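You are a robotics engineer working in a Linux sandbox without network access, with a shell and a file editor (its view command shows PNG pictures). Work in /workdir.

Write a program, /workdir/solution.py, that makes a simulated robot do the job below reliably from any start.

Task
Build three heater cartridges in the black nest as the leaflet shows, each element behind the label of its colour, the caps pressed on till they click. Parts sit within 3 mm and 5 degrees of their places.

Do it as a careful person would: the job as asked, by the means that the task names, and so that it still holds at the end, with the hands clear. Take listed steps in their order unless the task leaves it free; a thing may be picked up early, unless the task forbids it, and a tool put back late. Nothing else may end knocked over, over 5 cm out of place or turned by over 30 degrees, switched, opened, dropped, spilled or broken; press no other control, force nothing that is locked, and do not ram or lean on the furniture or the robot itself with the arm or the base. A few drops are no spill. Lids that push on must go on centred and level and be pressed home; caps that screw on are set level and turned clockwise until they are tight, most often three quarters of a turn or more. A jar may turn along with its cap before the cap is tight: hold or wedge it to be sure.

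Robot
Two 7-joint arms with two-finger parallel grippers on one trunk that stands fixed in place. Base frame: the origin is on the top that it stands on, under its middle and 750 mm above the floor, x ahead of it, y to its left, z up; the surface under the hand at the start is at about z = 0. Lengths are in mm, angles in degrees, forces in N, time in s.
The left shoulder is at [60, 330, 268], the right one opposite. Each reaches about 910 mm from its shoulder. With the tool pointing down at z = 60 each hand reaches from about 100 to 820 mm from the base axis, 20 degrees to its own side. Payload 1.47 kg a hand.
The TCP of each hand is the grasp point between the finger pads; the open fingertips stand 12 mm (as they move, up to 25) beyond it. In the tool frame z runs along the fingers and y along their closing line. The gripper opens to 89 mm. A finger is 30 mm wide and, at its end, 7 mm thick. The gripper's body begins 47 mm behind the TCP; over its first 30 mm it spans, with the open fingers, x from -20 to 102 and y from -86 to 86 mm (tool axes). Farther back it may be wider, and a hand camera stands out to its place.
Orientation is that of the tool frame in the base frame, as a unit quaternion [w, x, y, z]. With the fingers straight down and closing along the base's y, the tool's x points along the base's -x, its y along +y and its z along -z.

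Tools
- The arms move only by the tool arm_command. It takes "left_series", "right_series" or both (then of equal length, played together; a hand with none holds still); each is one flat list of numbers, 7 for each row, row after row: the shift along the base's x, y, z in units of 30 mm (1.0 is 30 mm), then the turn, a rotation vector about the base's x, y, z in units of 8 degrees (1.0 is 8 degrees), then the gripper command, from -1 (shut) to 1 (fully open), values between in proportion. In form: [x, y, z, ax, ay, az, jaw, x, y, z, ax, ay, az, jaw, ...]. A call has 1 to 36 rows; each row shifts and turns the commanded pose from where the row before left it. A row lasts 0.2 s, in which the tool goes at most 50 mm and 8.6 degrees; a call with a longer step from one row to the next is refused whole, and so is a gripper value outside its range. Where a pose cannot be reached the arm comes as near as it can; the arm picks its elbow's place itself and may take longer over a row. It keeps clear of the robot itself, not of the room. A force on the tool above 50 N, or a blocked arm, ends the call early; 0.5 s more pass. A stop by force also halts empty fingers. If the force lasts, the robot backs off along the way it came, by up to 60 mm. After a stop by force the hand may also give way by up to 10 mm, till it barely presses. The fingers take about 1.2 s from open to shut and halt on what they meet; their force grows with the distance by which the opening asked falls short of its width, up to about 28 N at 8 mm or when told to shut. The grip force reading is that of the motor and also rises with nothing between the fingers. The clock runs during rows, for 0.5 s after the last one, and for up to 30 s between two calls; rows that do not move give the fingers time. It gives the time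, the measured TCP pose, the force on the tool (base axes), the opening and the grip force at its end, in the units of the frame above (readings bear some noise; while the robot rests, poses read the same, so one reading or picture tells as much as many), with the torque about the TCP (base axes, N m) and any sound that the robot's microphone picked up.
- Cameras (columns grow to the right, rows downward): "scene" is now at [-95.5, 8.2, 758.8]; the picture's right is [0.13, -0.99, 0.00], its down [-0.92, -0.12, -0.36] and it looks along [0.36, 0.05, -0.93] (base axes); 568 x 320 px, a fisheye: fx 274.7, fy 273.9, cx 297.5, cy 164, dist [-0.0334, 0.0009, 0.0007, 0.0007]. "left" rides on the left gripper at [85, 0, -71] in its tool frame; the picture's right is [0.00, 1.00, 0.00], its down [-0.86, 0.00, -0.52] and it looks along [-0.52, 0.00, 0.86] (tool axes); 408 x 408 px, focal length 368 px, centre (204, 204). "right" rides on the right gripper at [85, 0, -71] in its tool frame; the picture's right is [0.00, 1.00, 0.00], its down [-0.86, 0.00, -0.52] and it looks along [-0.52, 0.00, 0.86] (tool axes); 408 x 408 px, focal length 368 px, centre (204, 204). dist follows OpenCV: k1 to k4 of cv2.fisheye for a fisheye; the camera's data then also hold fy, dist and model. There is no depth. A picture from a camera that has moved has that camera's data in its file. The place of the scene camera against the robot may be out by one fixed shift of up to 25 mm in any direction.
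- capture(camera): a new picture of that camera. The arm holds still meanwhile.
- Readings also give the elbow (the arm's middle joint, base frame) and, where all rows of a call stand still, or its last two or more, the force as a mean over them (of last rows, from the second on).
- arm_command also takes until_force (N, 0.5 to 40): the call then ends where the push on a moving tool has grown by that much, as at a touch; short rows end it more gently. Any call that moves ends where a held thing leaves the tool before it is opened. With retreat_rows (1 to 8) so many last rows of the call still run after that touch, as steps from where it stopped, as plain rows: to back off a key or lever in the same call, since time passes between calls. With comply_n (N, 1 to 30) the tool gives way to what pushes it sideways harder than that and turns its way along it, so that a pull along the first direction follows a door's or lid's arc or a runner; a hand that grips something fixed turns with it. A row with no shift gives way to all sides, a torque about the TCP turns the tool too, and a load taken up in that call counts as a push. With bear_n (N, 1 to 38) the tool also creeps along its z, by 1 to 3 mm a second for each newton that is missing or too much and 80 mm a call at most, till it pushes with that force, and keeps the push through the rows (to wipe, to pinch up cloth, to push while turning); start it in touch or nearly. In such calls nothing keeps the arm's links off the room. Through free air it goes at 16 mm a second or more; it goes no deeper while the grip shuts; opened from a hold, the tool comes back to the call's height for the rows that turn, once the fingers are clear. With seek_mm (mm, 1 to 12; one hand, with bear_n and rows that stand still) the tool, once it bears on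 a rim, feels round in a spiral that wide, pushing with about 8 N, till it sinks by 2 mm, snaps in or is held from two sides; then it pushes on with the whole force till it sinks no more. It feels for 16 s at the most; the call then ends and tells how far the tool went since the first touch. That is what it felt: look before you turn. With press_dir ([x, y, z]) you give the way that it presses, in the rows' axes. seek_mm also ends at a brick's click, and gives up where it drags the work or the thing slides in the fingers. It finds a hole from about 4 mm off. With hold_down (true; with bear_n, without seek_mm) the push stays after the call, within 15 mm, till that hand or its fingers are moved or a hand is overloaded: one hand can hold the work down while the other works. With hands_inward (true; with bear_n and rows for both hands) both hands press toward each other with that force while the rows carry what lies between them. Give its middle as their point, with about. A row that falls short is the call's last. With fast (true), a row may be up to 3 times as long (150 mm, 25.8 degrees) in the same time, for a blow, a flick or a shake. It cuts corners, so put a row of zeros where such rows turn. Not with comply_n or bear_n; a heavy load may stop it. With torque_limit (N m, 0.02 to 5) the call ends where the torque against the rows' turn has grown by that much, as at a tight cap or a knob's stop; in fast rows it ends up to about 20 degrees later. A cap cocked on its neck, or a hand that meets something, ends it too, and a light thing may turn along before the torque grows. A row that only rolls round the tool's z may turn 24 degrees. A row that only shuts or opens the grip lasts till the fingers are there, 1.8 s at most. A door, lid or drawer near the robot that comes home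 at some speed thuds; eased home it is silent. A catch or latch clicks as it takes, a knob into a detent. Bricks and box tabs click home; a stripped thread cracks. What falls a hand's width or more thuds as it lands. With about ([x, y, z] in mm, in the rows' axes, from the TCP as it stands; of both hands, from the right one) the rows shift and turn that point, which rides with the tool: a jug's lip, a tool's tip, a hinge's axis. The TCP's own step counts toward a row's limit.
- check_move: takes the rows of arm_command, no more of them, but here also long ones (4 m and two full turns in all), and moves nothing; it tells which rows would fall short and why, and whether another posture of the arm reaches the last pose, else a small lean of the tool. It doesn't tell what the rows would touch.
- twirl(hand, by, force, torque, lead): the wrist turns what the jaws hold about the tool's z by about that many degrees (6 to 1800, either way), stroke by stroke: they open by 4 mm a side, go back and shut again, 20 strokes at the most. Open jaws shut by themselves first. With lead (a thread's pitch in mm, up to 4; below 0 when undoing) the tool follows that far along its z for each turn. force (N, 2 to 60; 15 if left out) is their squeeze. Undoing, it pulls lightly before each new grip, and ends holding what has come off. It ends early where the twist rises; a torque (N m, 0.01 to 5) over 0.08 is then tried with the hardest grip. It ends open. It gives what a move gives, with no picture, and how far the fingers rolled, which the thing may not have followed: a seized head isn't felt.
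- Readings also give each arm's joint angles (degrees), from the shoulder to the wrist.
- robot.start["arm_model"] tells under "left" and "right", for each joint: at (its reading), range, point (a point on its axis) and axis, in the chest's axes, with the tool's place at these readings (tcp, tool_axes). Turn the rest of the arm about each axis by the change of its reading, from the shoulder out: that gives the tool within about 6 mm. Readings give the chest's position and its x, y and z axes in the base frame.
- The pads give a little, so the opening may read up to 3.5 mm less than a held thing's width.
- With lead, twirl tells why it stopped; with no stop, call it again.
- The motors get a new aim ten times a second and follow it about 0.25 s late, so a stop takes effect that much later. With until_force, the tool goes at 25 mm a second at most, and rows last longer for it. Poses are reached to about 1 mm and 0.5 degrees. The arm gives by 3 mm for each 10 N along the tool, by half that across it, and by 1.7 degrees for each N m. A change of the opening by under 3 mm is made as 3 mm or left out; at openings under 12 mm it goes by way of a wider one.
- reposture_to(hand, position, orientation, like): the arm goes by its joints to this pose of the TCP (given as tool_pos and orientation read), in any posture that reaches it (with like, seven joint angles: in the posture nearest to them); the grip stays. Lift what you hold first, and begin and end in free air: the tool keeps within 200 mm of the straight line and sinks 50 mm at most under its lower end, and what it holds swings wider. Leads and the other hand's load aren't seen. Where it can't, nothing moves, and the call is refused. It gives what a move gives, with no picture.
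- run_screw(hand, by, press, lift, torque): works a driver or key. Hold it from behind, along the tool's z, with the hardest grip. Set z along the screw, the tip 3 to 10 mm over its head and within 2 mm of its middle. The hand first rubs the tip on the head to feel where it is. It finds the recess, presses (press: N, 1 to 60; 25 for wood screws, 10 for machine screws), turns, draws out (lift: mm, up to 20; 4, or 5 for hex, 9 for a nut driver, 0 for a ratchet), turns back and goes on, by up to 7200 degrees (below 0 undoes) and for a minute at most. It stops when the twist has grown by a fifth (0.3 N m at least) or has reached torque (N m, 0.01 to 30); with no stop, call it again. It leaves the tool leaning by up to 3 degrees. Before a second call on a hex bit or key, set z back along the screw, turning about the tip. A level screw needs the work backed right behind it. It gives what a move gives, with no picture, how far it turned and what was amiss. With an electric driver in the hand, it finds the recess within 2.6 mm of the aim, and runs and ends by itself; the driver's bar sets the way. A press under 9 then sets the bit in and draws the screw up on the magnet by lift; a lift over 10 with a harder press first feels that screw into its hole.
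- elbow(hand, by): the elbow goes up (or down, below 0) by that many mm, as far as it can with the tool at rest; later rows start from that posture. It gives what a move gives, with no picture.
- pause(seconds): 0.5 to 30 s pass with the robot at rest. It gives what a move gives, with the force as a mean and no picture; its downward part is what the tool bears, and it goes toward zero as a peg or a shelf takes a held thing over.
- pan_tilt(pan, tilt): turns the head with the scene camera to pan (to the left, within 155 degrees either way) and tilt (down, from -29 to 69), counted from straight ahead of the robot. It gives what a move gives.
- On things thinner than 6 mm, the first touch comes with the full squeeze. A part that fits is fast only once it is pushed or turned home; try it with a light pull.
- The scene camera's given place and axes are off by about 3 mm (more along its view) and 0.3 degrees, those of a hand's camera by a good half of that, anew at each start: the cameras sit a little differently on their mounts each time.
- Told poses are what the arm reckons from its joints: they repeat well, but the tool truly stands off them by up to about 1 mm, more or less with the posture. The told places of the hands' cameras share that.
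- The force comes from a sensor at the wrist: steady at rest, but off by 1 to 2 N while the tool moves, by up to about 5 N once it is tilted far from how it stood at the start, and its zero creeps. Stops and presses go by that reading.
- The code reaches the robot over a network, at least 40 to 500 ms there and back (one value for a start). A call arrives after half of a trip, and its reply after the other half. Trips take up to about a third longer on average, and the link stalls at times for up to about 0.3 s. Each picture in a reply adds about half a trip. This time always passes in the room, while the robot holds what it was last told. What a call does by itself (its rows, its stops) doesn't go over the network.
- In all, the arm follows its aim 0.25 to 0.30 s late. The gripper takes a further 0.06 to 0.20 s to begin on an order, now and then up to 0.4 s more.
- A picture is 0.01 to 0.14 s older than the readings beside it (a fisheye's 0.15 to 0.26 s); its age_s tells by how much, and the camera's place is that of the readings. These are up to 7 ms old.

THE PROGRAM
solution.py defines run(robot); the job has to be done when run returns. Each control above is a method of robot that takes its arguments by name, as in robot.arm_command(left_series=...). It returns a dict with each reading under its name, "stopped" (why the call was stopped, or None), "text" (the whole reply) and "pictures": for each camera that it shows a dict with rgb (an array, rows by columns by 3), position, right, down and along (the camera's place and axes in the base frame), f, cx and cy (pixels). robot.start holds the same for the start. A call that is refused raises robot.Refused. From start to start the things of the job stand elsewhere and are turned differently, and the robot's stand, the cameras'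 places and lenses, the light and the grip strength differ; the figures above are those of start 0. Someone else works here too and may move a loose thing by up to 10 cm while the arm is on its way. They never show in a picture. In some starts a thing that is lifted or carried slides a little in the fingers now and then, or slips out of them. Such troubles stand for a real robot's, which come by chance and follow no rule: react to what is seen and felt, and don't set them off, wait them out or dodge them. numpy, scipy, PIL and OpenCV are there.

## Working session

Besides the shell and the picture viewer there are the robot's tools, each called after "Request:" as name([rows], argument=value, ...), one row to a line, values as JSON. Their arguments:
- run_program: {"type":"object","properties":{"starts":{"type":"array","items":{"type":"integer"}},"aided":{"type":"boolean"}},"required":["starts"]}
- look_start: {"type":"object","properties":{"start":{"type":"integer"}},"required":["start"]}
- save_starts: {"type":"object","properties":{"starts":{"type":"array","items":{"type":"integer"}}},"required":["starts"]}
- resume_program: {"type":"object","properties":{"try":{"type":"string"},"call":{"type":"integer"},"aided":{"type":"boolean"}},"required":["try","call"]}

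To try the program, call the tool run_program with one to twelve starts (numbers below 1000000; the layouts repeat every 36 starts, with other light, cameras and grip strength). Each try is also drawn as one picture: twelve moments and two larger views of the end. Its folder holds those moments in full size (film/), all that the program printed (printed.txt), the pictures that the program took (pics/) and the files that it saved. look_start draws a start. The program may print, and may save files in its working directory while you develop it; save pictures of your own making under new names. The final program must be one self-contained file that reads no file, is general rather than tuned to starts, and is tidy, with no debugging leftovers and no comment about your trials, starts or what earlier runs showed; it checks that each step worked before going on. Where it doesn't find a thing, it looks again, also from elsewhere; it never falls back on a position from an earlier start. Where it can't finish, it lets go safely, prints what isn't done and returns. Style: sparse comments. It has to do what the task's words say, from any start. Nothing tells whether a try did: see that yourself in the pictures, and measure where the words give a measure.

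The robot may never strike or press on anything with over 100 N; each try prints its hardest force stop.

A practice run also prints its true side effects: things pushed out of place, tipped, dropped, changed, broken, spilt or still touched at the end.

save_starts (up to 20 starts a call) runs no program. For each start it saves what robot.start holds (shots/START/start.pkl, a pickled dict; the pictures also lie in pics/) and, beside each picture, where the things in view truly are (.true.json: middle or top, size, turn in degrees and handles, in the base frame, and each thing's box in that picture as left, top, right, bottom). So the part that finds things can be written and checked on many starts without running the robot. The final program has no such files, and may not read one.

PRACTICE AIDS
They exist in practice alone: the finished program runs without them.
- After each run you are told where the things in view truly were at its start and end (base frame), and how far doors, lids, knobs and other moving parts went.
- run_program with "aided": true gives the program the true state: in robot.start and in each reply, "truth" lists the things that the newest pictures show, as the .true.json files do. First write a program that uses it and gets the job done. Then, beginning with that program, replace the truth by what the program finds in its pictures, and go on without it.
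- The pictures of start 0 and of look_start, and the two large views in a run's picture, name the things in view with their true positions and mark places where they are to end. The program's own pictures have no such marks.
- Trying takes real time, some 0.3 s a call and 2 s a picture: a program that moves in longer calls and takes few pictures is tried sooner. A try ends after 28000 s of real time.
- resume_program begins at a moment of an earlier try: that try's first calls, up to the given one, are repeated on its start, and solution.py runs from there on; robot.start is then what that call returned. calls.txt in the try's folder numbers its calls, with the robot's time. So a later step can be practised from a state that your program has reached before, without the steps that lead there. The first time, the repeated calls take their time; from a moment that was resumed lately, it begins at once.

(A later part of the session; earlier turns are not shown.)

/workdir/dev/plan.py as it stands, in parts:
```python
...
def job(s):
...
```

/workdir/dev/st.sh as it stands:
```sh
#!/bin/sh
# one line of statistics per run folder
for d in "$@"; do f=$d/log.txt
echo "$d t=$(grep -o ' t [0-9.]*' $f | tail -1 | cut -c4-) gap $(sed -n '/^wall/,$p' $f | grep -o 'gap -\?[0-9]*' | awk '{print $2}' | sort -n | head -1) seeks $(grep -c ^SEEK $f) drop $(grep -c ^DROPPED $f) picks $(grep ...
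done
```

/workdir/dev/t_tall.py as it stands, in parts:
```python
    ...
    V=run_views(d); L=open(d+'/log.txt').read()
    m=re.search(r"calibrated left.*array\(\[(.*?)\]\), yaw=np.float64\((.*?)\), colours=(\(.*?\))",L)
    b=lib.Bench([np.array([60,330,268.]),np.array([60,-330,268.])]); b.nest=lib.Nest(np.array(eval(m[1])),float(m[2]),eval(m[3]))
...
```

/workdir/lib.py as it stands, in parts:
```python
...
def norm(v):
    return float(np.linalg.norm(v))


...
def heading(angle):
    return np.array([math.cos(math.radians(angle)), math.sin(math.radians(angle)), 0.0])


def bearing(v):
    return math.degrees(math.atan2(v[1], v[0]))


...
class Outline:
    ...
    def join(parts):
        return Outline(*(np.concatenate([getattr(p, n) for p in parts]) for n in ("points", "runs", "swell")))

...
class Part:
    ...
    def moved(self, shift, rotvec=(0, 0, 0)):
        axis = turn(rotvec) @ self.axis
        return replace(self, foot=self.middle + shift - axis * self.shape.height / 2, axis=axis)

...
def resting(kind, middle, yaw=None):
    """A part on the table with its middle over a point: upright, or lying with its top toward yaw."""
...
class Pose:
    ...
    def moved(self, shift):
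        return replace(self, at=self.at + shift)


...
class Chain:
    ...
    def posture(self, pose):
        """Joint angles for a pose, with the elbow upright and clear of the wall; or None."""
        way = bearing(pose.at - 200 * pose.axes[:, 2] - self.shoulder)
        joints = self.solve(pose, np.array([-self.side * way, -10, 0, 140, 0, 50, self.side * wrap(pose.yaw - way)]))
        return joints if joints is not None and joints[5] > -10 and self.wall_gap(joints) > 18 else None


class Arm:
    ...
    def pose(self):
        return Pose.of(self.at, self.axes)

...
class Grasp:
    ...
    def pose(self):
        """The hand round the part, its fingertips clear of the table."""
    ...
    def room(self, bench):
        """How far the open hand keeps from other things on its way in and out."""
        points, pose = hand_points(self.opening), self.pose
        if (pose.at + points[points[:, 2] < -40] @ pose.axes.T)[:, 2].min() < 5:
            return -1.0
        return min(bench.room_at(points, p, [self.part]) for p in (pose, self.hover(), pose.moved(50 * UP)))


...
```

Request:
run_program(starts=[0,2,7,18,19,20,21,22,23,24,25,26], aided=true)

```text
start 0: the program ran to its end; ended at 1190 s after 652 calls; force stops 0; side effects: none; picture: runs/018_start0/film.png
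truly, at the start (base frame, mm): cartridge barrel middle [225.0, 56.0, 26.0], turned -167.0 degrees; red heater element middle [360.0, 68.0, 33.0], turned -92.0 degrees; wick tube middle [170.0, 29.0, 20.0], turned 40.0 degrees; silicone seal middle [195.0, -132.0, 4.0], turned 59.0 degrees; cartridge barrel middle [424.0, 140.0, 26.0], turned 142.0 degrees; yellow heater element middle [277.0, 219.0, 33.0], turned -115.0 degrees; wick tube middle [445.0, 14.0, 20.0], turned -176.0 degrees; silicone seal middle [390.0, -11.0, 4.0], turned 133.0 degrees; cartridge barrel middle [389.0, -255.0, 26.0], turned -82.0 degrees; blue heater element middle [152.0, 121.0, 33.0], turned 10.0 degrees; wick tube middle [47.0, -199.0, 20.0], turned 178.0 degrees; silicone seal middle [367.0, -106.0, 4.0], turned -11.0 degrees; end cap middle [208.0, -295.0, 8.0], turned -76.0 degrees; end cap middle [310.0, -435.0, 8.0], turned -69.0 degrees; end cap middle [366.0, -351.0, 8.0], turned -162.0 degrees; leaflet middle [618.0, -71.0, 133.0], turned -87.0 degrees
truly, at the end (base frame, mm): cartridge barrel middle [297.0, -18.0, 32.0], turned 35.0 degrees; red heater element middle [297.0, -17.0, 43.0], turned -103.0 degrees; wick tube middle [297.0, -17.0, 35.0], turned 47.0 degrees; cartridge barrel middle [297.0, -80.0, 32.0], turned 110.0 degrees; yellow heater element middle [297.0, -79.0, 43.0], turned -151.0 degrees; silicone seal middle [297.0, -17.0, 59.0], turned 141.0 degrees; cartridge barrel middle [297.0, -142.0, 32.0], turned 91.0 degrees; end cap middle [297.0, -18.0, 59.0], turned -154.0 degrees; end cap middle [297.0, -80.0, 59.0], turned 117.0 degrees; end cap middle [297.0, -142.0, 59.0], turned -114.0 degrees
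All three cartridges are built.

start 2: the program ran to its end; ended at 820 s after 442 calls; force stops 0; side effects: none; picture: runs/018_start2/film.png
truly, at the start (base frame, mm): cartridge barrel middle [399.0, 476.0, 26.0], turned 72.0 degrees; wick tube middle [341.0, -8.0, 20.0], turned -126.0 degrees; silicone seal middle [247.0, -82.0, 4.0], turned -147.0 degrees; cartridge barrel middle [380.0, 200.0, 26.0], turned 41.0 degrees; yellow heater element middle [330.0, 271.0, 33.0], turned -120.0 degrees; wick tube middle [291.0, -153.0, 20.0], turned 11.0 degrees; silicone seal middle [216.0, 97.0, 4.0], turned 113.0 degrees; cartridge barrel middle [149.0, 122.0, 26.0], turned 36.0 degrees; wick tube middle [262.0, 282.0, 20.0], turned -180.0 degrees; silicone seal middle [429.0, 77.0, 4.0], turned 153.0 degrees; end cap middle [99.0, -105.0, 8.0], turned -94.0 degrees; end cap middle [347.0, -98.0, 8.0], turned -76.0 degrees; end cap middle [345.0, -226.0, 8.0], turned -132.0 degrees; leaflet middle [579.0, 48.0, 133.0], turned -87.0 degrees
truly, at the end (base frame, mm): cartridge barrel middle [297.0, 120.0, 32.0], turned 7.0 degrees; red heater element middle [297.0, 182.0, 43.0], turned -137.0 degrees; wick tube middle [298.0, 119.0, 35.0], turned -112.0 degrees; silicone seal middle [296.0, 59.0, 59.0], turned -48.0 degrees; cartridge barrel middle [297.0, 58.0, 32.0], turned 7.0 degrees; yellow heater element middle [297.0, 119.0, 43.0], turned -135.0 degrees; silicone seal middle [297.0, 182.0, 59.0], turned 150.0 degrees; cartridge barrel middle [297.0, 182.0, 32.0], turned 90.0 degrees; blue heater element middle [297.0, 58.0, 43.0], turned -165.0 degrees; silicone seal middle [297.0, 119.0, 59.0], turned -167.0 degrees; end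 cap middle [297.0, 182.0, 59.0], turned -104.0 degrees; end cap middle [297.0, 120.0, 59.0], turned -53.0 degrees; end cap middle [297.0, 58.0, 59.0], turned -85.0 degrees; stock carton middle [647.0, -400.0, 50.0], turned -87.0 degrees
All three cartridges are built.

start 7: the program ran to its end; ended at 651 s after 364 calls; force stops 0; side effects: none; picture: runs/018_start7/film.png
truly, at the start (base frame, mm): cartridge barrel middle [271.0, 193.0, 26.0], turned -155.0 degrees; red heater element middle [302.0, 252.0, 33.0], turned -89.0 degrees; wick tube middle [205.0, -24.0, 20.0], turned -7.0 degrees; silicone seal middle [390.0, 27.0, 4.0], turned -107.0 degrees; cartridge barrel middle [379.0, 182.0, 26.0], turned -74.0 degrees; yellow heater element middle [462.0, 312.0, 33.0], turned -37.0 degrees; wick tube middle [392.0, -156.0, 20.0], turned 48.0 degrees; silicone seal middle [48.0, -230.0, 4.0], turned -100.0 degrees; cartridge barrel middle [192.0, 68.0, 26.0], turned -66.0 degrees; blue heater element middle [84.0, 210.0, 33.0], turned -50.0 degrees; wick tube middle [248.0, -142.0, 20.0], turned -68.0 degrees; silicone seal middle [408.0, -62.0, 4.0], turned 150.0 degrees; end cap middle [264.0, -224.0, 8.0], turned -101.0 degrees; end cap middle [399.0, -229.0, 8.0], turned 39.0 degrees; end cap middle [298.0, -310.0, 8.0], turned -98.0 degrees; leaflet middle [556.0, 43.0, 133.0], turned -89.0 degrees
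truly, at the end (base frame, mm): cartridge barrel middle [297.0, 81.0, 32.0], turned -171.0 degrees; red heater element middle [297.0, 81.0, 43.0], turned -163.0 degrees; wick tube middle [298.0, -43.0, 35.0], turned -9.0 degrees; silicone seal middle [297.0, 19.0, 59.0], turned 68.0 degrees; cartridge barrel middle [297.0, -43.0, 32.0], turned -111.0 degrees; yellow heater element middle [297.0, 19.0, 43.0], turned -82.0 degrees; silicone seal middle [48.0, -230.0, 4.0], turned -100.0 degrees; cartridge barrel middle [297.0, 20.0, 32.0], turned -52.0 degrees; blue heater element middle [297.0, -43.0, 43.0], turned -37.0 degrees; wick tube middle [297.0, 81.0, 35.0], turned -133.0 degrees; silicone seal middle [297.0, -42.0, 59.0], turned -144.0 degrees; end cap middle [264.0, -224.0, 8.0], turned -101.0 degrees; end cap middle [399.0, -229.0, 8.0], turned 39.0 degrees; end cap middle [298.0, -310.0, 8.0], turned -98.0 degrees; stock carton middle [647.0, -500.0, 50.0], turned -87.0 degrees
Stopped: the seal is out of reach
Not done: still to be fitted are 1 x seal, 3 x cap

start 18: the program ran to its end; ended at 711 s after 404 calls; force stops 0; side effects: none; picture: runs/018_start18/film.png
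truly, at the start (base frame, mm): cartridge barrel middle [122.0, 209.0, 26.0], turned 110.0 degrees; red heater element middle [236.0, 129.0, 33.0], turned -100.0 degrees; wick tube middle [294.0, -358.0, 20.0], turned -130.0 degrees; silicone seal middle [400.0, -251.0, 4.0], turned -80.0 degrees; cartridge barrel middle [374.0, 98.0, 26.0], turned 10.0 degrees; yellow heater element middle [354.0, 181.0, 33.0], turned -71.0 degrees; wick tube middle [197.0, -320.0, 20.0], turned 50.0 degrees; silicone seal middle [446.0, -459.0, 4.0], turned 42.0 degrees; cartridge barrel middle [405.0, 23.0, 26.0], turned -70.0 degrees; blue heater element middle [202.0, 63.0, 33.0], turned 175.0 degrees; wick tube middle [449.0, -194.0, 20.0], turned -176.0 degrees; silicone seal middle [340.0, -223.0, 4.0], turned 63.0 degrees; end cap middle [445.0, -370.0, 8.0], turned -116.0 degrees; leaflet middle [604.0, -131.0, 133.0], turned -85.0 degrees; stock carton middle [647.0, -600.0, 50.0], turned -87.0 degrees
truly, at the end (base frame, mm): cartridge barrel middle [297.0, -142.0, 32.0], turned 114.0 degrees; cartridge barrel middle [297.0, -18.0, 32.0], turned -40.0 degrees; yellow heater element middle [297.0, -80.0, 43.0], turned -115.0 degrees; cartridge barrel middle [297.0, -80.0, 32.0], turned -90.0 degrees; blue heater element middle [297.0, -142.0, 43.0], turned -174.0 degrees; end cap middle [297.0, -18.0, 59.0], turned -12.0 degrees; end cap middle [297.0, -80.0, 59.0], turned 71.0 degrees; end cap middle [297.0, -142.0, 59.0], turned -27.0 degrees; leaflet middle [604.0, -131.0, 133.0], turned -85.0 degrees
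All three cartridges are built.

start 19: the program ran to its end; ended at 688 s after 406 calls; force stops 0; side effects: none; picture: runs/018_start19/film.png
truly, at the start (base frame, mm): cartridge barrel middle [130.0, -116.0, 26.0], turned 83.0 degrees; red heater element middle [253.0, 188.0, 33.0], turned -116.0 degrees; wick tube middle [338.0, -246.0, 20.0], turned -116.0 degrees; cartridge barrel middle [378.0, 52.0, 26.0], turned -73.0 degrees; yellow heater element middle [368.0, 318.0, 33.0], turned -2.0 degrees; wick tube middle [388.0, 132.0, 20.0], turned 34.0 degrees; silicone seal middle [328.0, 20.0, 4.0], turned 174.0 degrees; cartridge barrel middle [115.0, 139.0, 26.0], turned 60.0 degrees; blue heater element middle [328.0, 262.0, 33.0], turned 72.0 degrees; wick tube middle [255.0, -402.0, 20.0], turned -44.0 degrees; silicone seal middle [393.0, -91.0, 4.0], turned 127.0 degrees; end cap middle [232.0, -186.0, 8.0], turned -93.0 degrees; end cap middle [201.0, -299.0, 8.0], turned -61.0 degrees; end cap middle [346.0, -188.0, 8.0], turned -109.0 degrees; leaflet middle [547.0, -101.0, 133.0], turned -89.0 degrees
truly, at the end (base frame, mm): cartridge barrel middle [247.0, -42.0, 32.0], turned 65.0 degrees; red heater element middle [248.0, 82.0, 43.0], turned -140.0 degrees; cartridge barrel middle [247.0, 20.0, 32.0], turned -68.0 degrees; yellow heater element middle [247.0, 21.0, 43.0], turned -46.0 degrees; wick tube middle [247.0, 82.0, 35.0], turned 13.0 degrees; cartridge barrel middle [247.0, 82.0, 32.0], turned 126.0 degrees; silicone seal middle [247.0, 20.0, 59.0], turned 79.0 degrees; end cap middle [247.0, -42.0, 59.0], turned -76.0 degrees; end cap middle [247.0, 82.0, 59.0], turned -9.0 degrees; end cap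 middle [247.0, 20.0, 59.0], turned -73.0 degrees; stock carton middle [597.0, -500.0, 50.0], turned -87.0 degrees; leaflet middle [547.0, -101.0, 133.0], turned -89.0 degrees
All three cartridges are built.

start 20: the program ran to its end; ended at 677 s after 363 calls; force stops 0; side effects: none; picture: runs/018_start20/film.png
truly, at the start (base frame, mm): cartridge barrel middle [373.0, 108.0, 26.0], turned -8.0 degrees; red heater element middle [396.0, 209.0, 33.0], turned 123.0 degrees; wick tube middle [435.0, -107.0, 20.0], turned 141.0 degrees; silicone seal middle [157.0, -33.0, 4.0], turned -50.0 degrees; cartridge barrel middle [307.0, 426.0, 26.0], turned 180.0 degrees; yellow heater element middle [312.0, 168.0, 33.0], turned 44.0 degrees; wick tube middle [244.0, 82.0, 20.0], turned -100.0 degrees; silicone seal middle [199.0, 13.0, 4.0], turned 86.0 degrees; cartridge barrel middle [74.0, 123.0, 26.0], turned -171.0 degrees; blue heater element middle [328.0, 353.0, 33.0], turned -166.0 degrees; wick tube middle [185.0, -225.0, 20.0], turned 73.0 degrees; silicone seal middle [311.0, -396.0, 4.0], turned -41.0 degrees; end cap middle [162.0, -295.0, 8.0], turned 4.0 degrees; end cap middle [435.0, -221.0, 8.0], turned -109.0 degrees; end cap middle [346.0, -167.0, 8.0], turned -54.0 degrees; leaflet middle [587.0, 26.0, 133.0], turned -85.0 degrees
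truly, at the end (base frame, mm): cartridge barrel middle [297.0, 20.0, 32.0], turned -23.0 degrees; red heater element middle [297.0, 82.0, 43.0], turned 89.0 degrees; cartridge barrel middle [297.0, 82.0, 32.0], turned 111.0 degrees; yellow heater element middle [297.0, 21.0, 43.0], turned 27.0 degrees; wick tube middle [297.0, 82.0, 35.0], turned -91.0 degrees; silicone seal middle [297.0, 83.0, 59.0], turned 73.0 degrees; wick tube middle [297.0, 21.0, 35.0], turned 98.0 degrees; end cap middle [297.0, 82.0, 59.0], turned 46.0 degrees; end cap middle [297.0, 20.0, 59.0], turned -54.0 degrees; end cap middle [297.0, -42.0, 59.0], turned -34.0 degrees; stock carton middle [647.0, -500.0, 50.0], turned -87.0 degrees
All three cartridges are built.

start 21: the program ran to its end; ended at 860 s after 479 calls; force stops 0; side effects: none; picture: runs/018_start21/film.png
truly, at the start (base frame, mm): cartridge barrel middle [333.0, 206.0, 26.0], turned 72.0 degrees; red heater element middle [137.0, 237.0, 33.0], turned -58.0 degrees; wick tube middle [410.0, -101.0, 20.0], turned -155.0 degrees; silicone seal middle [100.0, 54.0, 4.0], turned 79.0 degrees; cartridge barrel middle [-22.0, 150.0, 26.0], turned 53.0 degrees; yellow heater element middle [392.0, 273.0, 33.0], turned -88.0 degrees; wick tube middle [51.0, 95.0, 20.0], turned -3.0 degrees; blue heater element middle [204.0, 306.0, 33.0], turned 38.0 degrees; wick tube middle [113.0, -151.0, 20.0], turned 87.0 degrees; silicone seal middle [118.0, -65.0, 4.0], turned -39.0 degrees; end cap middle [63.0, -194.0, 8.0], turned -84.0 degrees; end cap middle [203.0, -118.0, 8.0], turned -101.0 degrees; end cap middle [305.0, -290.0, 8.0], turned 72.0 degrees; leaflet middle [552.0, 80.0, 133.0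], turned -86.0 degrees
truly, at the end (base frame, mm): cartridge barrel middle [247.0, 132.0, 32.0], turned 57.0 degrees; red heater element middle [247.0, 132.0, 43.0], turned -3.0 degrees; silicone seal middle [248.0, 132.0, 59.0], turned -179.0 degrees; yellow heater element middle [247.0, 71.0, 43.0], turned -128.0 degrees; wick tube middle [247.0, 132.0, 35.0], turned 59.0 degrees; silicone seal middle [247.0, 71.0, 59.0], turned -32.0 degrees; cartridge barrel middle [247.0, 71.0, 32.0], turned 109.0 degrees; wick tube middle [247.0, 70.0, 35.0], turned 86.0 degrees; end cap middle [247.0, 132.0, 59.0], turned -89.0 degrees; end cap middle [247.0, 7.0, 59.0], turned -96.0 degrees; end cap middle [247.0, 71.0, 59.0], turned 126.0 degrees; stock carton middle [597.0, -450.0, 50.0], turned -87.0 degrees
All three cartridges are built.

start 22: the program ran to its end; ended at 722 s after 392 calls; force stops 0; side effects: none; picture: runs/018_start22/film.png
truly, at the start (base frame, mm): cartridge barrel middle [196.0, 267.0, 26.0], turned 180.0 degrees; red heater element middle [415.0, 73.0, 33.0], turned -48.0 degrees; wick tube middle [359.0, -216.0, 20.0], turned -178.0 degrees; cartridge barrel middle [105.0, 101.0, 26.0], turned 57.0 degrees; yellow heater element middle [445.0, 149.0, 33.0], turned -105.0 degrees; wick tube middle [143.0, -238.0, 20.0], turned -41.0 degrees; cartridge barrel middle [407.0, -55.0, 26.0], turned -4.0 degrees; blue heater element middle [308.0, 197.0, 33.0], turned -101.0 degrees; wick tube middle [375.0, -151.0, 20.0], turned -89.0 degrees; end cap middle [403.0, -287.0, 8.0], turned -88.0 degrees; end cap middle [465.0, -370.0, 8.0], turned -115.0 degrees; leaflet middle [602.0, -101.0, 133.0], turned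 -87.0 degrees; stock carton middle [647.0, -600.0, 50.0], turned -87.0 degrees
truly, at the end (base frame, mm): cartridge barrel middle [297.0, -142.0, 32.0], turned 116.0 degrees; red heater element middle [298.0, -19.0, 43.0], turned -67.0 degrees; cartridge barrel middle [297.0, -18.0, 32.0], turned 82.0 degrees; yellow heater element middle [298.0, -79.0, 43.0], turned -125.0 degrees; cartridge barrel middle [297.0, -80.0, 32.0], turned -5.0 degrees; blue heater element middle [297.0, -142.0, 43.0], turned -124.0 degrees; wick tube middle [298.0, -80.0, 35.0], turned -63.0 degrees; end cap middle [297.0, -18.0, 59.0], turned 7.0 degrees; end cap middle [297.0, -142.0, 59.0], turned -56.0 degrees; end cap middle [297.0, -80.0, 59.0], turned -63.0 degrees; leaflet middle [602.0, -101.0, 133.0], turned -87.0 degrees
All three cartridges are built.

start 23: the program ran to its end; ended at 593 s after 358 calls; force stops 0; side effects: none; picture: runs/018_start23/film.png
truly, at the start (base frame, mm): cartridge barrel middle [433.0, 342.0, 26.0], turned -97.0 degrees; red heater element middle [367.0, 182.0, 33.0], turned -119.0 degrees; wick tube middle [366.0, -64.0, 20.0], turned -165.0 degrees; silicone seal middle [415.0, -55.0, 4.0], turned 12.0 degrees; cartridge barrel middle [257.0, -167.0, 26.0], turned -177.0 degrees; yellow heater element middle [287.0, 340.0, 33.0], turned -116.0 degrees; wick tube middle [393.0, 5.0, 20.0], turned -64.0 degrees; silicone seal middle [432.0, -354.0, 4.0], turned 58.0 degrees; cartridge barrel middle [180.0, 34.0, 26.0], turned 38.0 degrees; blue heater element middle [313.0, 201.0, 33.0], turned 42.0 degrees; wick tube middle [98.0, -125.0, 20.0], turned 123.0 degrees; silicone seal middle [420.0,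 79.0, 4.0], turned 141.0 degrees; end cap middle [210.0, -316.0, 8.0], turned -66.0 degrees; end cap middle [364.0, -231.0, 8.0], turned -31.0 degrees; end cap middle [463.0, -268.0, 8.0], turned -123.0 degrees; leaflet middle [631.0, 67.0, 133.0], turned -89.0 degrees
truly, at the end (base frame, mm): cartridge barrel middle [297.0, 20.0, 32.0], turned -153.0 degrees; red heater element middle [296.0, 82.0, 43.0], turned -148.0 degrees; wick tube middle [298.0, 21.0, 35.0], turned -174.0 degrees; cartridge barrel middle [297.0, -42.0, 32.0], turned -167.0 degrees; yellow heater element middle [297.0, 20.0, 43.0], turned -172.0 degrees; wick tube middle [297.0, 82.0, 35.0], turned -62.0 degrees; cartridge barrel middle [297.0, 82.0, 32.0], turned 60.0 degrees; blue heater element middle [296.0, -42.0, 43.0], turned 11.0 degrees; wick tube middle [296.0, -42.0, 35.0], turned 95.0 degrees; end cap middle [297.0, 82.0, 59.0], turned 2.0 degrees; end cap middle [297.0, -42.0, 59.0], turned 2.0 degrees; end cap middle [297.0, 20.0, 59.0], turned -76.0 degrees; stock carton middle [647.0, -500.0, 50.0], turned -87.0 degrees
All three cartridges are built.

start 24: the program ran to its end; ended at 634 s after 362 calls; force stops 0; side effects: none; picture: runs/018_start24/film.png
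truly, at the start (base frame, mm): cartridge barrel middle [174.0, 53.0, 26.0], turned -103.0 degrees; red heater element middle [256.0, 126.0, 33.0], turned -120.0 degrees; wick tube middle [205.0, -168.0, 20.0], turned -30.0 degrees; silicone seal middle [384.0, -381.0, 4.0], turned -63.0 degrees; cartridge barrel middle [96.0, 12.0, 26.0], turned 149.0 degrees; yellow heater element middle [316.0, 241.0, 33.0], turned 136.0 degrees; wick tube middle [405.0, 5.0, 20.0], turned -3.0 degrees; silicone seal middle [448.0, -296.0, 4.0], turned 114.0 degrees; cartridge barrel middle [376.0, 347.0, 26.0], turned -25.0 degrees; blue heater element middle [199.0, 262.0, 33.0], turned -25.0 degrees; wick tube middle [233.0, 26.0, 20.0], turned -29.0 degrees; silicone seal middle [512.0, -343.0, 4.0], turned -64.0 degrees; end cap middle [305.0, -249.0, 8.0], turned -107.0 degrees; end cap middle [404.0, -236.0, 8.0], turned -94.0 degrees; end cap middle [284.0, -322.0, 8.0], turned -71.0 degrees; leaflet middle [575.0, -25.0, 133.0], turned -83.0 degrees
truly, at the end (base frame, mm): cartridge barrel middle [297.0, -30.0, 32.0], turned -91.0 degrees; cartridge barrel middle [298.0, -92.0, 32.0], turned 97.0 degrees; yellow heater element middle [297.0, -30.0, 43.0], turned 102.0 degrees; wick tube middle [297.0, -30.0, 35.0], turned -28.0 degrees; blue heater element middle [298.0, -92.0, 43.0], turned -60.0 degrees; wick tube middle [298.0, -92.0, 35.0], turned -29.0 degrees; end cap middle [297.0, -30.0, 59.0], turned -73.0 degrees; end cap middle [297.0, 32.0, 59.0], turned -7.0 degrees; end cap middle [298.0, -92.0, 59.0], turned -28.0 degrees; stock carton middle [647.0, -550.0, 50.0], turned -87.0 degrees
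All three cartridges are built.

start 25: the program ran to its end; ended at 870 s after 443 calls; force stops 0; side effects: none; picture: runs/018_start25/film.png
truly, at the start (base frame, mm): cartridge barrel middle [341.0, 306.0, 26.0], turned -37.0 degrees; red heater element middle [237.0, 146.0, 33.0], turned -78.0 degrees; wick tube middle [31.0, -215.0, 20.0], turned 7.0 degrees; silicone seal middle [102.0, -128.0, 4.0], turned 87.0 degrees; cartridge barrel middle [408.0, 193.0, 26.0], turned -127.0 degrees; yellow heater element middle [327.0, 173.0, 33.0], turned -118.0 degrees; wick tube middle [344.0, -42.0, 20.0], turned 146.0 degrees; silicone seal middle [111.0, -2.0, 4.0], turned -96.0 degrees; cartridge barrel middle [203.0, 249.0, 26.0], turned -161.0 degrees; blue heater element middle [123.0, 143.0, 33.0], turned -45.0 degrees; wick tube middle [277.0, -202.0, 20.0], turned 44.0 degrees; silicone seal middle [406.0, -173.0, 4.0], turned -164.0 degrees; end cap middle [229.0, -266.0, 8.0], turned -64.0 degrees; end cap middle [245.0, -381.0, 8.0], turned 158.0 degrees; end cap middle [362.0, -356.0, 8.0], turned 55.0 degrees; leaflet middle [565.0, -8.0, 133.0], turned -91.0 degrees
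truly, at the end (base frame, mm): cartridge barrel middle [247.0, 32.0, 32.0], turned -91.0 degrees; red heater element middle [247.0, 32.0, 43.0], turned -99.0 degrees; wick tube middle [247.0, 32.0, 35.0], turned -32.0 degrees; silicone seal middle [247.0, -30.0, 59.0], turned -65.0 degrees; cartridge barrel middle [247.0, -29.0, 32.0], turned 40.0 degrees; yellow heater element middle [246.0, -30.0, 43.0], turned -119.0 degrees; wick tube middle [247.0, -29.0, 35.0], turned -180.0 degrees; silicone seal middle [247.0, 32.0, 59.0], turned 36.0 degrees; end cap middle [247.0, 32.0, 59.0], turned -21.0 degrees; end cap middle [247.0, -29.0, 59.0], turned -130.0 degrees; end cap middle [247.0, -92.0, 59.0], turned 111.0 degrees; stock carton middle [597.0, -550.0, 50.0], turned -87.0 degrees
All three cartridges are built.

start 26: the program ran to its end; ended at 662 s after 400 calls; force stops 0; side effects: none; picture: runs/018_start26/film.png
truly, at the start (base frame, mm): cartridge barrel middle [405.0, 37.0, 26.0], turned -64.0 degrees; red heater element middle [339.0, 135.0, 33.0], turned -27.0 degrees; wick tube middle [371.0, -304.0, 20.0], turned -133.0 degrees; cartridge barrel middle [317.0, 76.0, 26.0], turned -5.0 degrees; yellow heater element middle [393.0, 238.0, 33.0], turned -92.0 degrees; wick tube middle [242.0, -92.0, 20.0], turned 131.0 degrees; cartridge barrel middle [209.0, 190.0, 26.0], turned -12.0 degrees; blue heater element middle [137.0, 192.0, 33.0], turned -89.0 degrees; wick tube middle [249.0, -242.0, 20.0], turned -177.0 degrees; silicone seal middle [219.0, -405.0, 4.0], turned 51.0 degrees; end cap middle [219.0, -305.0, 8.0], turned -79.0 degrees; end cap middle [287.0, -392.0, 8.0], turned -53.0 degrees; end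 cap middle [305.0, -279.0, 8.0], turned -89.0 degrees; leaflet middle [586.0, -60.0, 133.0], turned -92.0 degrees
truly, at the end (base frame, mm): cartridge barrel middle [297.0, -80.0, 32.0], turned -82.0 degrees; red heater element middle [297.0, -18.0, 43.0], turned -48.0 degrees; cartridge barrel middle [297.0, -18.0, 32.0], turned -6.0 degrees; yellow heater element middle [297.0, -80.0, 43.0], turned -134.0 degrees; wick tube middle [297.0, -18.0, 35.0], turned 144.0 degrees; silicone seal middle [297.0, -18.0, 59.0], turned 133.0 degrees; cartridge barrel middle [297.0, -142.0, 32.0], turned 31.0 degrees; wick tube middle [297.0, -80.0, 35.0], turned -163.0 degrees; end cap middle [297.0, -18.0, 59.0], turned -37.0 degrees; end cap middle [297.0, -142.0, 59.0], turned 15.0 degrees; end cap middle [297.0, -80.0, 59.0], turned -55.0 degrees
All three cartridges are built.
```

```bash
cd /workdir && dev/st.sh runs/018_* && grep -E "^(pick|aside|no route|refused|DROPPED|BUILT|TROUBLE|looked|wall|confirm)" runs/018_start7/log.txt | sed -e 's/np.float64//g' -e 's/array//g' -e 's/  */ /g' -e 's/\([0-9]\.[0-9]\)[0-9]*/\1/g' | cut -c1-200 | tail -22; grep ^wall runs/018_start7/log.txt
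```

```text
runs/018_start0 t=1190.4 gap -16 seeks 7 drop 0 picks 39 aside 16 refused 6 noroute 0 looked 24 thud 0  
runs/018_start18 t=711.3 gap 170 seeks 10 drop 0 picks 20 aside 4 refused 0 noroute 0 looked 1 thud 0  
runs/018_start19 t=688.4 gap 48 seeks 5 drop 0 picks 19 aside 4 refused 8 noroute 0 looked 1 thud 0  
runs/018_start2 t=819.9 gap -5 seeks 8 drop 5 picks 22 aside 2 refused 0 noroute 0 looked 5 thud 5  
runs/018_start20 t=677.3 gap 70 seeks 8 drop 0 picks 17 aside 2 refused 0 noroute 0 looked 0 thud 0  
runs/018_start21 t=859.5 gap 19 seeks 8 drop 2 picks 27 aside 8 refused 0 noroute 2 looked 2 thud 1  
runs/018_start22 t=722.3 gap 124 seeks 11 drop 0 picks 19 aside 3 refused 0 noroute 0 looked 1 thud 0  
runs/018_start23 t=593.0 gap 47 seeks 3 drop 1 picks 17 aside 1 refused 0 noroute 0 looked 1 thud 0  
runs/018_start24 t=633.9 gap 188 seeks 5 drop 0 picks 17 aside 2 refused 0 noroute 0 looked 0 thud 0  
runs/018_start25 t=869.5 gap 87 seeks 7 drop 0 picks 22 aside 7 refused 0 noroute 0 looked 0 thud 0  
runs/018_start26 t=661.8 gap 128 seeks 6 drop 0 picks 20 aside 4 refused 0 noroute 0 looked 1 thud 0  
runs/018_start7 t=650.9 gap 64 seeks 6 drop 4 picks 19 aside 4 refused 6 noroute 0 looked 4 thud 4  TROUBLE the seal is out of reach
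aside Pose(at=([176.6, -60.7, 31.7 ]), yaw=-71.0, lean=-60.9) upright [182.7 -78.3 20. ]
refused Pose(at=([176.6, -60.7, 131.7 ]), yaw=-71.0, lean=-60.9) [ 84.7 20.5 0.1 118.6 -21.1 98.8 164.3] it found no way there; nothing moved
refused Pose(at=([ 267.5, -122.5, 150. ]), yaw=(-92.5), lean=-60.9) [ 63.3 18.4 0.1 118.1 -21.2 101.2 163.5] it found no way there; nothing moved
refused Pose(at=([176.6, -60.7, 131.7 ]), yaw=-71.0, lean=-60.9) [ 84.7 20.5 0.1 118.6 -21.1 98.8 164.3] it found no way there; nothing moved
refused Pose(at=([ 267.5, -122.5, 150. ]), yaw=(-92.5), lean=-60.9) [ 63.3 18.4 0.1 118.1 -21.2 101.2 163.5] it found no way there; nothing moved
pick wick upright [182.7 -78.3 0. ] right 64.0 0 cost 26.0 back 45
confirm wick [182.7 -78.3 0. ] [182.6 -79.0 0. ] upright 0.9
BUILT wick 2
pick seal upright [407.9 -62.0 0. ] right 202.6 0 cost 58.6 back 0
confirm seal [407.9 -62.0 0. ] [407.0 -62.1 0. ] upright 0.9
DROPPED seal [367.4 -54.4 104.7]
looked at [367.4 -54.4 104.7] [('seal', 'upright', [389.0, 27.0], 0.9), ('seal', 'upright', [420.0, -197.0], 0.8), ('cap', 'upright', [399.0, -229.0], 0.9), ('cap', 'upright', [264.0, -225.0], 0.8)] M
pick seal upright [ 419.9 -196.6 0. ] right -129.6 0 cost 48.8 back 20
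confirm seal [ 419.9 -196.6 0. ] [ 419.9 -196. 0. ] upright 0.9
BUILT seal 0
pick seal upright [389.3 26.8 0. ] right -117.7 18 cost 101.0 back 45
confirm seal [389.3 26.8 0. ] [390.0 26.5 0. ] upright 0.9
aside Pose(at=([173.5, 19.5, 29.5]), yaw=72.0, lean=18.0) upright [174.3 21.8 4. ]
pick seal upright [174.3 21.8 0. ] right 72.0 0 cost 25.9 back 45
confirm seal [174.3 21.8 0. ] [174.5 21.8 0. ] upright 0.9
BUILT seal 1
TROUBLE the seal is out of reach
wall -635.0
```

```bash
cd /workdir && F="sed -e s/np.float64//g -e s/array//g"; grep -E "^parts" runs/018_start7/log.txt | cut -c1-700; for s in 0 2; do grep -n -B3 -A1 -E "gap (-[0-9]+|[0-9]) " runs/018_start$s/log.txt | $F | sed 's/  */ /g' | cut -c1-170 | head -24; done; for s in 21 23; do echo == $s; grep -B4 -A3 -E "^DROPPED" runs/018_start$s/log.txt | $F | sed 's/  */ /g' | cut -c1-230; done; grep -B3 -A3 "^no route" runs/018_start21/log.txt | $F | sed 's/  */ /g' | cut -c1-230
```

```text
parts [('yellow', [463.0, 311.0], 0.69), ('cap', [297.0, -310.0], 0.76), ('cap', [263.0, -225.0], 0.76), ('cap', [398.0, -229.0], 0.75), ('barrel', [378.0, 183.0], 0.79), ('red', [300.0, 252.0], 0.65), ('blue', [82.0, 210.0], 0.59), ('barrel', [270.0, 192.0], 0.81), ('seal', [408.0, -62.0], 0.91), ('wick', [392.0, -156.0], 0.83), ('seal', [47.0, -230.0], 0.7), ('wick', [204.0, -24.0], 0.93), ('wick', [247.0, -143.0], 0.91), ('barrel', [191.0, 68.0], 0.8), ('seal', [391.0, 27.0], 0.93)] MISSING []
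1-left at [374.3 113.2 379.7] err [-0.1 -0.3 -0.3] F [-0.2, -0.1, 0.0] w 88.7 0.0 t 1.4 gap 593 
2:right at [ 384.4 -257.7 380.4] err [0. 0. 0.4] F [0.3, -0.5, -0.1] w 88.7 0.0 t 2.9 gap -74 
3-swing [ 14. -37. 0. 133. 0. 84. -135.] [ 1. -0. -1. 0. -1. -0. 1.]
--
172-right at [ 473.1 -410.1 28.7] err [ 0.12 -0.14 7.52] F [0.3, -0.4, 0.1] w 38.9 27.3 t 206.3 gap 22 stopped in row 12 (right hand): the force on the tool changed by as
173-set down at 1.52
174-right at [ 473.1 -410. 28.6] err [ 0. 0.1 -0.1] F [0.3, -0.1, -0.1] w 50.8 0.0 t 207.5 gap 22 
175:right at [ 467.6 -448.6 52. ] err [0.09 0.03 0.74] F [0.3, -0.1, -0.1] w 50.8 0.1 t 208.8 gap -16 
176:right at [ 467.1 -448.6 125.3] err [-0.41 0.03 0.3 ] F [0.2, -0.3, -0.2] w 50.8 0.1 t 210.2 gap -16 
177-XLAID cap 0 [ 476.01 -388.35 19.4 ] [0.14 0.99 0. ]
425-PIC 68 right
426-held [ 0.39 0. 26.55] [-0. 0. -1.] seen [-0.3 -0.21 0. ] 0.85
427-right at [246.9 -81.9 127.3] err [-0.27 -0.05 1.04] F [-0.1, 0.0, 0.7] w 22.9 14.5 t 511.3 gap 54 
428:right at [ 227.3 -139.1 126.2] err [ 0.16 -0.69 -0.06] F [-0.4, -0.4, 0.3] w 22.9 14.8 t 512.7 gap -5 
429-right at [260.4 -44. 126.4] err [-0.13 0.15 0.14] F [-0.2, -0.1, 0.6] w 31.1 0.2 t 514.5 gap 90 heard: thud
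== 21
held [ 0.07 0. 52.86] [-0. 0. -1.] seen [0.05 0.09 0. ] 0.91
right at [ 410.3 -100.5 153.7] err [0.15 0.32 0.64] F [-0.2, -0.2, -0.2] w 19.1 5.5 t 374.6 gap 162 
swing [ 59. -5. 0. 136. -0. 49. -152.] [-5. 0. -1. -0. -1. 0. 1.]
right at [310.1 0.1 153.2] err [ 37.89 -23.35 0.34] F [0.5, -0.6, -0.1] w 16.8 0.2 t 376.2 gap 176 heard: thud | stopped (right hand): the held thing left the tool; the commanded pose is now the measured one
DROPPED wick [310.14 -0.04 120.34]
right at [311.9 -1.4 153.2] err [ 1.8 -1.5 0. ] F [-0.1, -0.1, 0.0] w 36.8 0.0 t 377.5 gap 175 
swing [ 47. -3. 0. 120. -0. 63. 47.] [-6. -0. 5. 0. 0. -0. -0.]
right at [370.2 -0.1 229.9] err [ 0.06 -0.06 -0.1 ] F [0.0, -0.3, -0.2] w 36.8 0.1 t 382.5 gap 175 
--
right at [ 114.7 -146.1 53. ] err [ 0.54 -0.05 0.49] F [-0.2, -0.1, -0.2] w 22.9 0.0 t 465.6 gap 100 
PIC 63 right
held [ 6.06 0. 52.84] [-0.21 0. -0.98] seen [-0.16 0.36 0. ] 0.56
right at [ 114.6 -146.5 60.4] err [ 0.44 -0.45 -92.11] F [-0.4, -0.3, -0.1] w 19.7 5.3 t 466.6 gap 89 stopped in row 1 (right hand): the held thing left the tool; the commanded pose is now the measured one
DROPPED wick [ 113.26 -151.21 27.44]
right at [ 114.6 -146.6 60.2] err [ 0. -0.1 -0.2] F [-0.4, -0.2, -0.1] w 36.5 0.0 t 467.9 gap 90 
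right at [ 114.5 -147.3 125. ] err [-0.1 -0.8 0. ] F [-0.3, -0.1, -0.2] w 36.5 0.1 t 469.4 gap 32 
swing [ 46. -47. -0. 154. -0. 72. 46.] [-2. 0. 1. -0. 1. 0. -1.]
== 23
held [ 0.49 0. 27.69] [-0. 0. -1.] seen [0.75 0.24 0. ] 0.62
right at [ 301.6 -295.7 128.3] err [-0.35 0.2 0.19] F [0.2, 0.0, -1.0] w 38.8 27.2 t 546.0 gap 175 
swing [ 60. 3. -0. 131. -0. 46. -0.] [-36. -29. 1. 25. -0. 4. 1.]
right at [ 338. -203.7 146.2] err [ 56.81 -259. 18.51] F [0.7, -2.6, -0.6] w 30.8 0.1 t 547.4 gap 157 stopped (right hand): the held thing left the tool; the commanded pose is now the measured one
DROPPED cap [ 338.41 -203.71 126.51]
right at [ 337.3 -205.5 145.8] err [-0.7 -1.8 -0.4] F [0.0, 0.1, -0.9] w 50.8 0.1 t 548.7 gap 157 
swing [ 20. -21. -0. 138. -0. 63. 20.] [-0. 0. 0. -0. 0. -0. 0.]
right at [ 398.7 -203.1 229.9] err [ 0.29 0.61 -0.1 ] F [0.1, 0.2, -0.4] w 50.8 0.2 t 550.1 gap 171 
SEATED? barrel barrel [ 0.39 0.17 -18. ] 0.86 stem 0.38 0.0 filled 0.26
BUILT barrel 1
pick barrel upright [-23.56 149.5 -0. ] left -129.79 6 cost 45.83 back 0
no route Pose(at=([248., 69., 125.]), yaw=-54.002052066536606, lean=2.9719625758151684) Pose(at=([-29.93, 141.86, 124.61]), yaw=-129.79142772459716, lean=6)
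pick barrel upright [-23.56 149.5 -0. ] left -159.79 6 cost 47.37 back 0
no route Pose(at=([248., 69., 125.]), yaw=-54.002052066536606, lean=2.9719625758151684) Pose(at=([-32.89, 146.07, 124.61]), yaw=-159.79142772459716, lean=6)
pick barrel upright [-23.56 149.5 -0. ] left -189.79 12 cost 54.71 back 0
swing [ 56. -48. 0. 168. -11. 67. -54.] [-0. 0. 0. -0. 0. -0. -0.]
left at [205.5 184.5 149.7] err [ 0.58 -0.68 -0.3 ] F [0.3, 0.2, -0.1] w 44.1 0.1 t 120.9 gap 693 
```

```bash
cd /workdir/dev && timeout 550 python3 plan.py 7 0 25 21
```

```text
7 15 24 [('seal', [48.0, -230.0], 'right', 30, 2)]
```

```bash
cd /workdir/dev && cat > t7.py <<'EOF'
from plan import *
import math
lib.log=lambda *a:0
j=job(7); b=j.bench; b.wall=-635
for a in j.arms: a.chain.wall=-635
arm=j.arms[1]
for xy in ((48,-230),(47,-230),(47,-231)):
    p=lib.resting('seal',np.array([*xy,0.])); b.parts=[p]
    off=(p.middle-arm.chain.shoulder)
    print(xy,arm.chain.shoulder)
    for turned in (-45,-30,-15,0,15,30,45):
        row=[]
        for lean in (21,24,27,30,33,36,39):
            g=lib.Grasp(arm,p,lib.bearing(off)+turned,lean)
            wrist=lib.norm(off[:2]+272*math.sin(math.radians(lean))*lib.heading(g.yaw)[:2])
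            q=arm.chain.posture(g.pose); q2=arm.chain.posture(g.pose.moved(100*lib.UP))
            row.append(f"{lean}:w{wrist:.0f} r{g.room(b):.1f} {'-' if q is None else int(q[3])}/{'-' if q2 is None else int(q2[3])}")
        print(turned,' | '.join(row))
print(arm.chain.limits)
EOF
python3 t7.py; grep -h -A12 "^pick seal upright \[ *4[0-9]\.[0-9]* *-2[23]" ../runs/*/log.txt | sed 's/  */ /g' | cut -c1-160 | head -40
```

```text
(48, -230) [  60.  -330.   268.1]
-45 21:w183 r-9.2 -/- | 24:w195 r-8.9 -/- | 27:w207 r-8.6 -/173 | 30:w219 r-8.3 -/171 | 33:w231 r-8.0 176/170 | 36:w242 r-7.6 173/168 | 39:w253 r-1.0 171/166
-30 21:w191 r-5.8 -/- | 24:w204 r-5.4 -/173 | 27:w217 r-5.0 -/171 | 30:w229 r-4.6 177/170 | 33:w241 r-4.2 174/168 | 36:w252 r-3.7 171/166 | 39:w263 r-1.0 169/164
-15 21:w196 r0.8 -/174 | 24:w210 r1.2 -/172 | 27:w222 r1.6 178/171 | 30:w235 r2.0 176/169 | 33:w247 r2.1 173/167 | 36:w258 r2.1 170/165 | 39:w270 r-1.0 168/163
0 21:w198 r7.1 -/174 | 24:w211 r2.9 -/172 | 27:w224 r-14.0 178/170 | 30:w237 r-27.7 175/168 | 33:w249 r-28.4 172/166 | 36:w261 r-27.3 170/164 | 39:w272 r-1.0 167/163
15 21:w196 r0.8 -/- | 24:w210 r1.2 -/172 | 27:w222 r-10.7 178/171 | 30:w235 r-25.7 176/169 | 33:w247 r-32.9 173/167 | 36:w258 r-33.3 170/165 | 39:w270 r-1.0 168/163
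30 21:w191 r-5.8 -/- | 24:w204 r-5.4 -/173 | 27:w217 r-5.0 -/171 | 30:w229 r-4.6 177/170 | 33:w241 r-4.2 174/168 | 36:w252 r-3.7 171/166 | 39:w263 r-1.0 169/164
45 21:w183 r-9.2 -/- | 24:w195 r-8.9 -/- | 27:w207 r-8.6 -/173 | 30:w219 r-8.3 -/171 | 33:w231 r-8.0 176/170 | 36:w242 r-7.6 173/168 | 39:w253 r-1.0 171/166
(47, -230) [  60.  -330.   268.1]
-45 21:w183 r-9.1 -/- | 24:w195 r-8.8 -/- | 27:w207 r-8.5 -/173 | 30:w219 r-8.2 -/171 | 33:w231 r-7.8 176/170 | 36:w242 r-7.4 173/168 | 39:w253 r-1.0 171/166
-30 21:w192 r-5.6 -/- | 24:w204 r-5.3 -/173 | 27:w217 r-4.9 -/171 | 30:w229 r-4.5 177/170 | 33:w241 r-4.0 174/168 | 36:w252 r-3.6 171/166 | 39:w263 r-1.0 169/164
-15 21:w197 r0.9 -/174 | 24:w210 r1.3 -/172 | 27:w222 r1.7 178/171 | 30:w235 r2.1 176/169 | 33:w247 r-0.7 173/167 | 36:w259 r-1.1 170/165 | 39:w270 r-1.0 168/163
0 21:w198 r7.2 -/174 | 24:w211 r2.3 -/172 | 27:w224 r-15.3 178/170 | 30:w237 r-28.7 175/168 | 33:w249 r-28.8 172/166 | 36:w261 r-27.9 170/164 | 39:w272 r-1.0 167/163
15 21:w197 r0.9 -/- | 24:w210 r1.3 -/172 | 27:w222 r-10.1 178/171 | 30:w235 r-23.4 176/169 | 33:w247 r-33.2 173/167 | 36:w259 r-34.0 170/165 | 39:w270 r-1.0 168/163
30 21:w192 r-5.6 -/- | 24:w204 r-5.3 -/173 | 27:w217 r-4.9 -/171 | 30:w229 r-4.5 177/170 | 33:w241 r-4.0 174/168 | 36:w252 r-3.6 171/166 | 39:w263 r-1.0 169/164
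45 21:w183 r-9.1 -/- | 24:w195 r-8.8 -/- | 27:w207 r-8.5 -/173 | 30:w219 r-8.2 -/171 | 33:w231 r-7.8 176/170 | 36:w242 r-7.4 173/168 | 39:w253 r-1.0 171/166
(47, -231) [  60.  -330.   268.1]
-45 21:w182 r-10.1 -/- | 24:w195 r-9.8 -/- | 27:w207 r-9.5 -/173 | 30:w218 r-9.2 -/171 | 33:w230 r-8.8 176/170 | 36:w241 r-8.4 173/168 | 39:w252 r-1.0 171/166
-30 21:w191 r-6.6 -/- | 24:w203 r-6.3 -/173 | 27:w216 r-5.9 -/172 | 30:w228 r-5.5 177/170 | 33:w240 r-5.0 174/168 | 36:w251 r-4.5 172/166 | 39:w262 r-1.0 169/164
-15 21:w196 r-0.1 -/174 | 24:w209 r0.3 -/173 | 27:w221 r0.7 178/171 | 30:w234 r1.2 176/169 | 33:w246 r-0.6 173/167 | 36:w258 r-1.5 170/165 | 39:w269 r-1.0 168/163
0 21:w197 r6.3 -/174 | 24:w210 r3.2 -/172 | 27:w223 r-14.5 178/170 | 30:w236 r-28.7 175/168 | 33:w248 r-28.9 173/167 | 36:w260 r-27.7 170/165 | 39:w271 r-1.0 167/163
15 21:w196 r-0.1 -/- | 24:w209 r0.3 -/173 | 27:w221 r-9.1 178/171 | 30:w234 r-22.4 176/169 | 33:w246 r-33.7 173/167 | 36:w258 r-34.3 170/165 | 39:w269 r-1.0 168/163
30 21:w191 r-6.6 -/- | 24:w203 r-6.3 -/173 | 27:w216 r-5.9 -/172 | 30:w228 r-5.5 177/170 | 33:w240 r-5.0 174/168 | 36:w251 r-4.5 172/166 | 39:w262 r-1.0 169/164
45 21:w182 r-10.1 -/- | 24:w195 r-9.8 -/- | 27:w207 r-9.5 -/173 | 30:w218 r-9.2 -/171 | 33:w230 r-8.8 176/170 | 36:w241 r-8.4 173/168 | 39:w252 r-1.0 171/166
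[[-175.  175.]
 [-116.  118.]
 [-175.  175.]
 [  -3.  181.]
 [-175.  175.]
 [ -95.  178.]
 [-175.  175.]]
```

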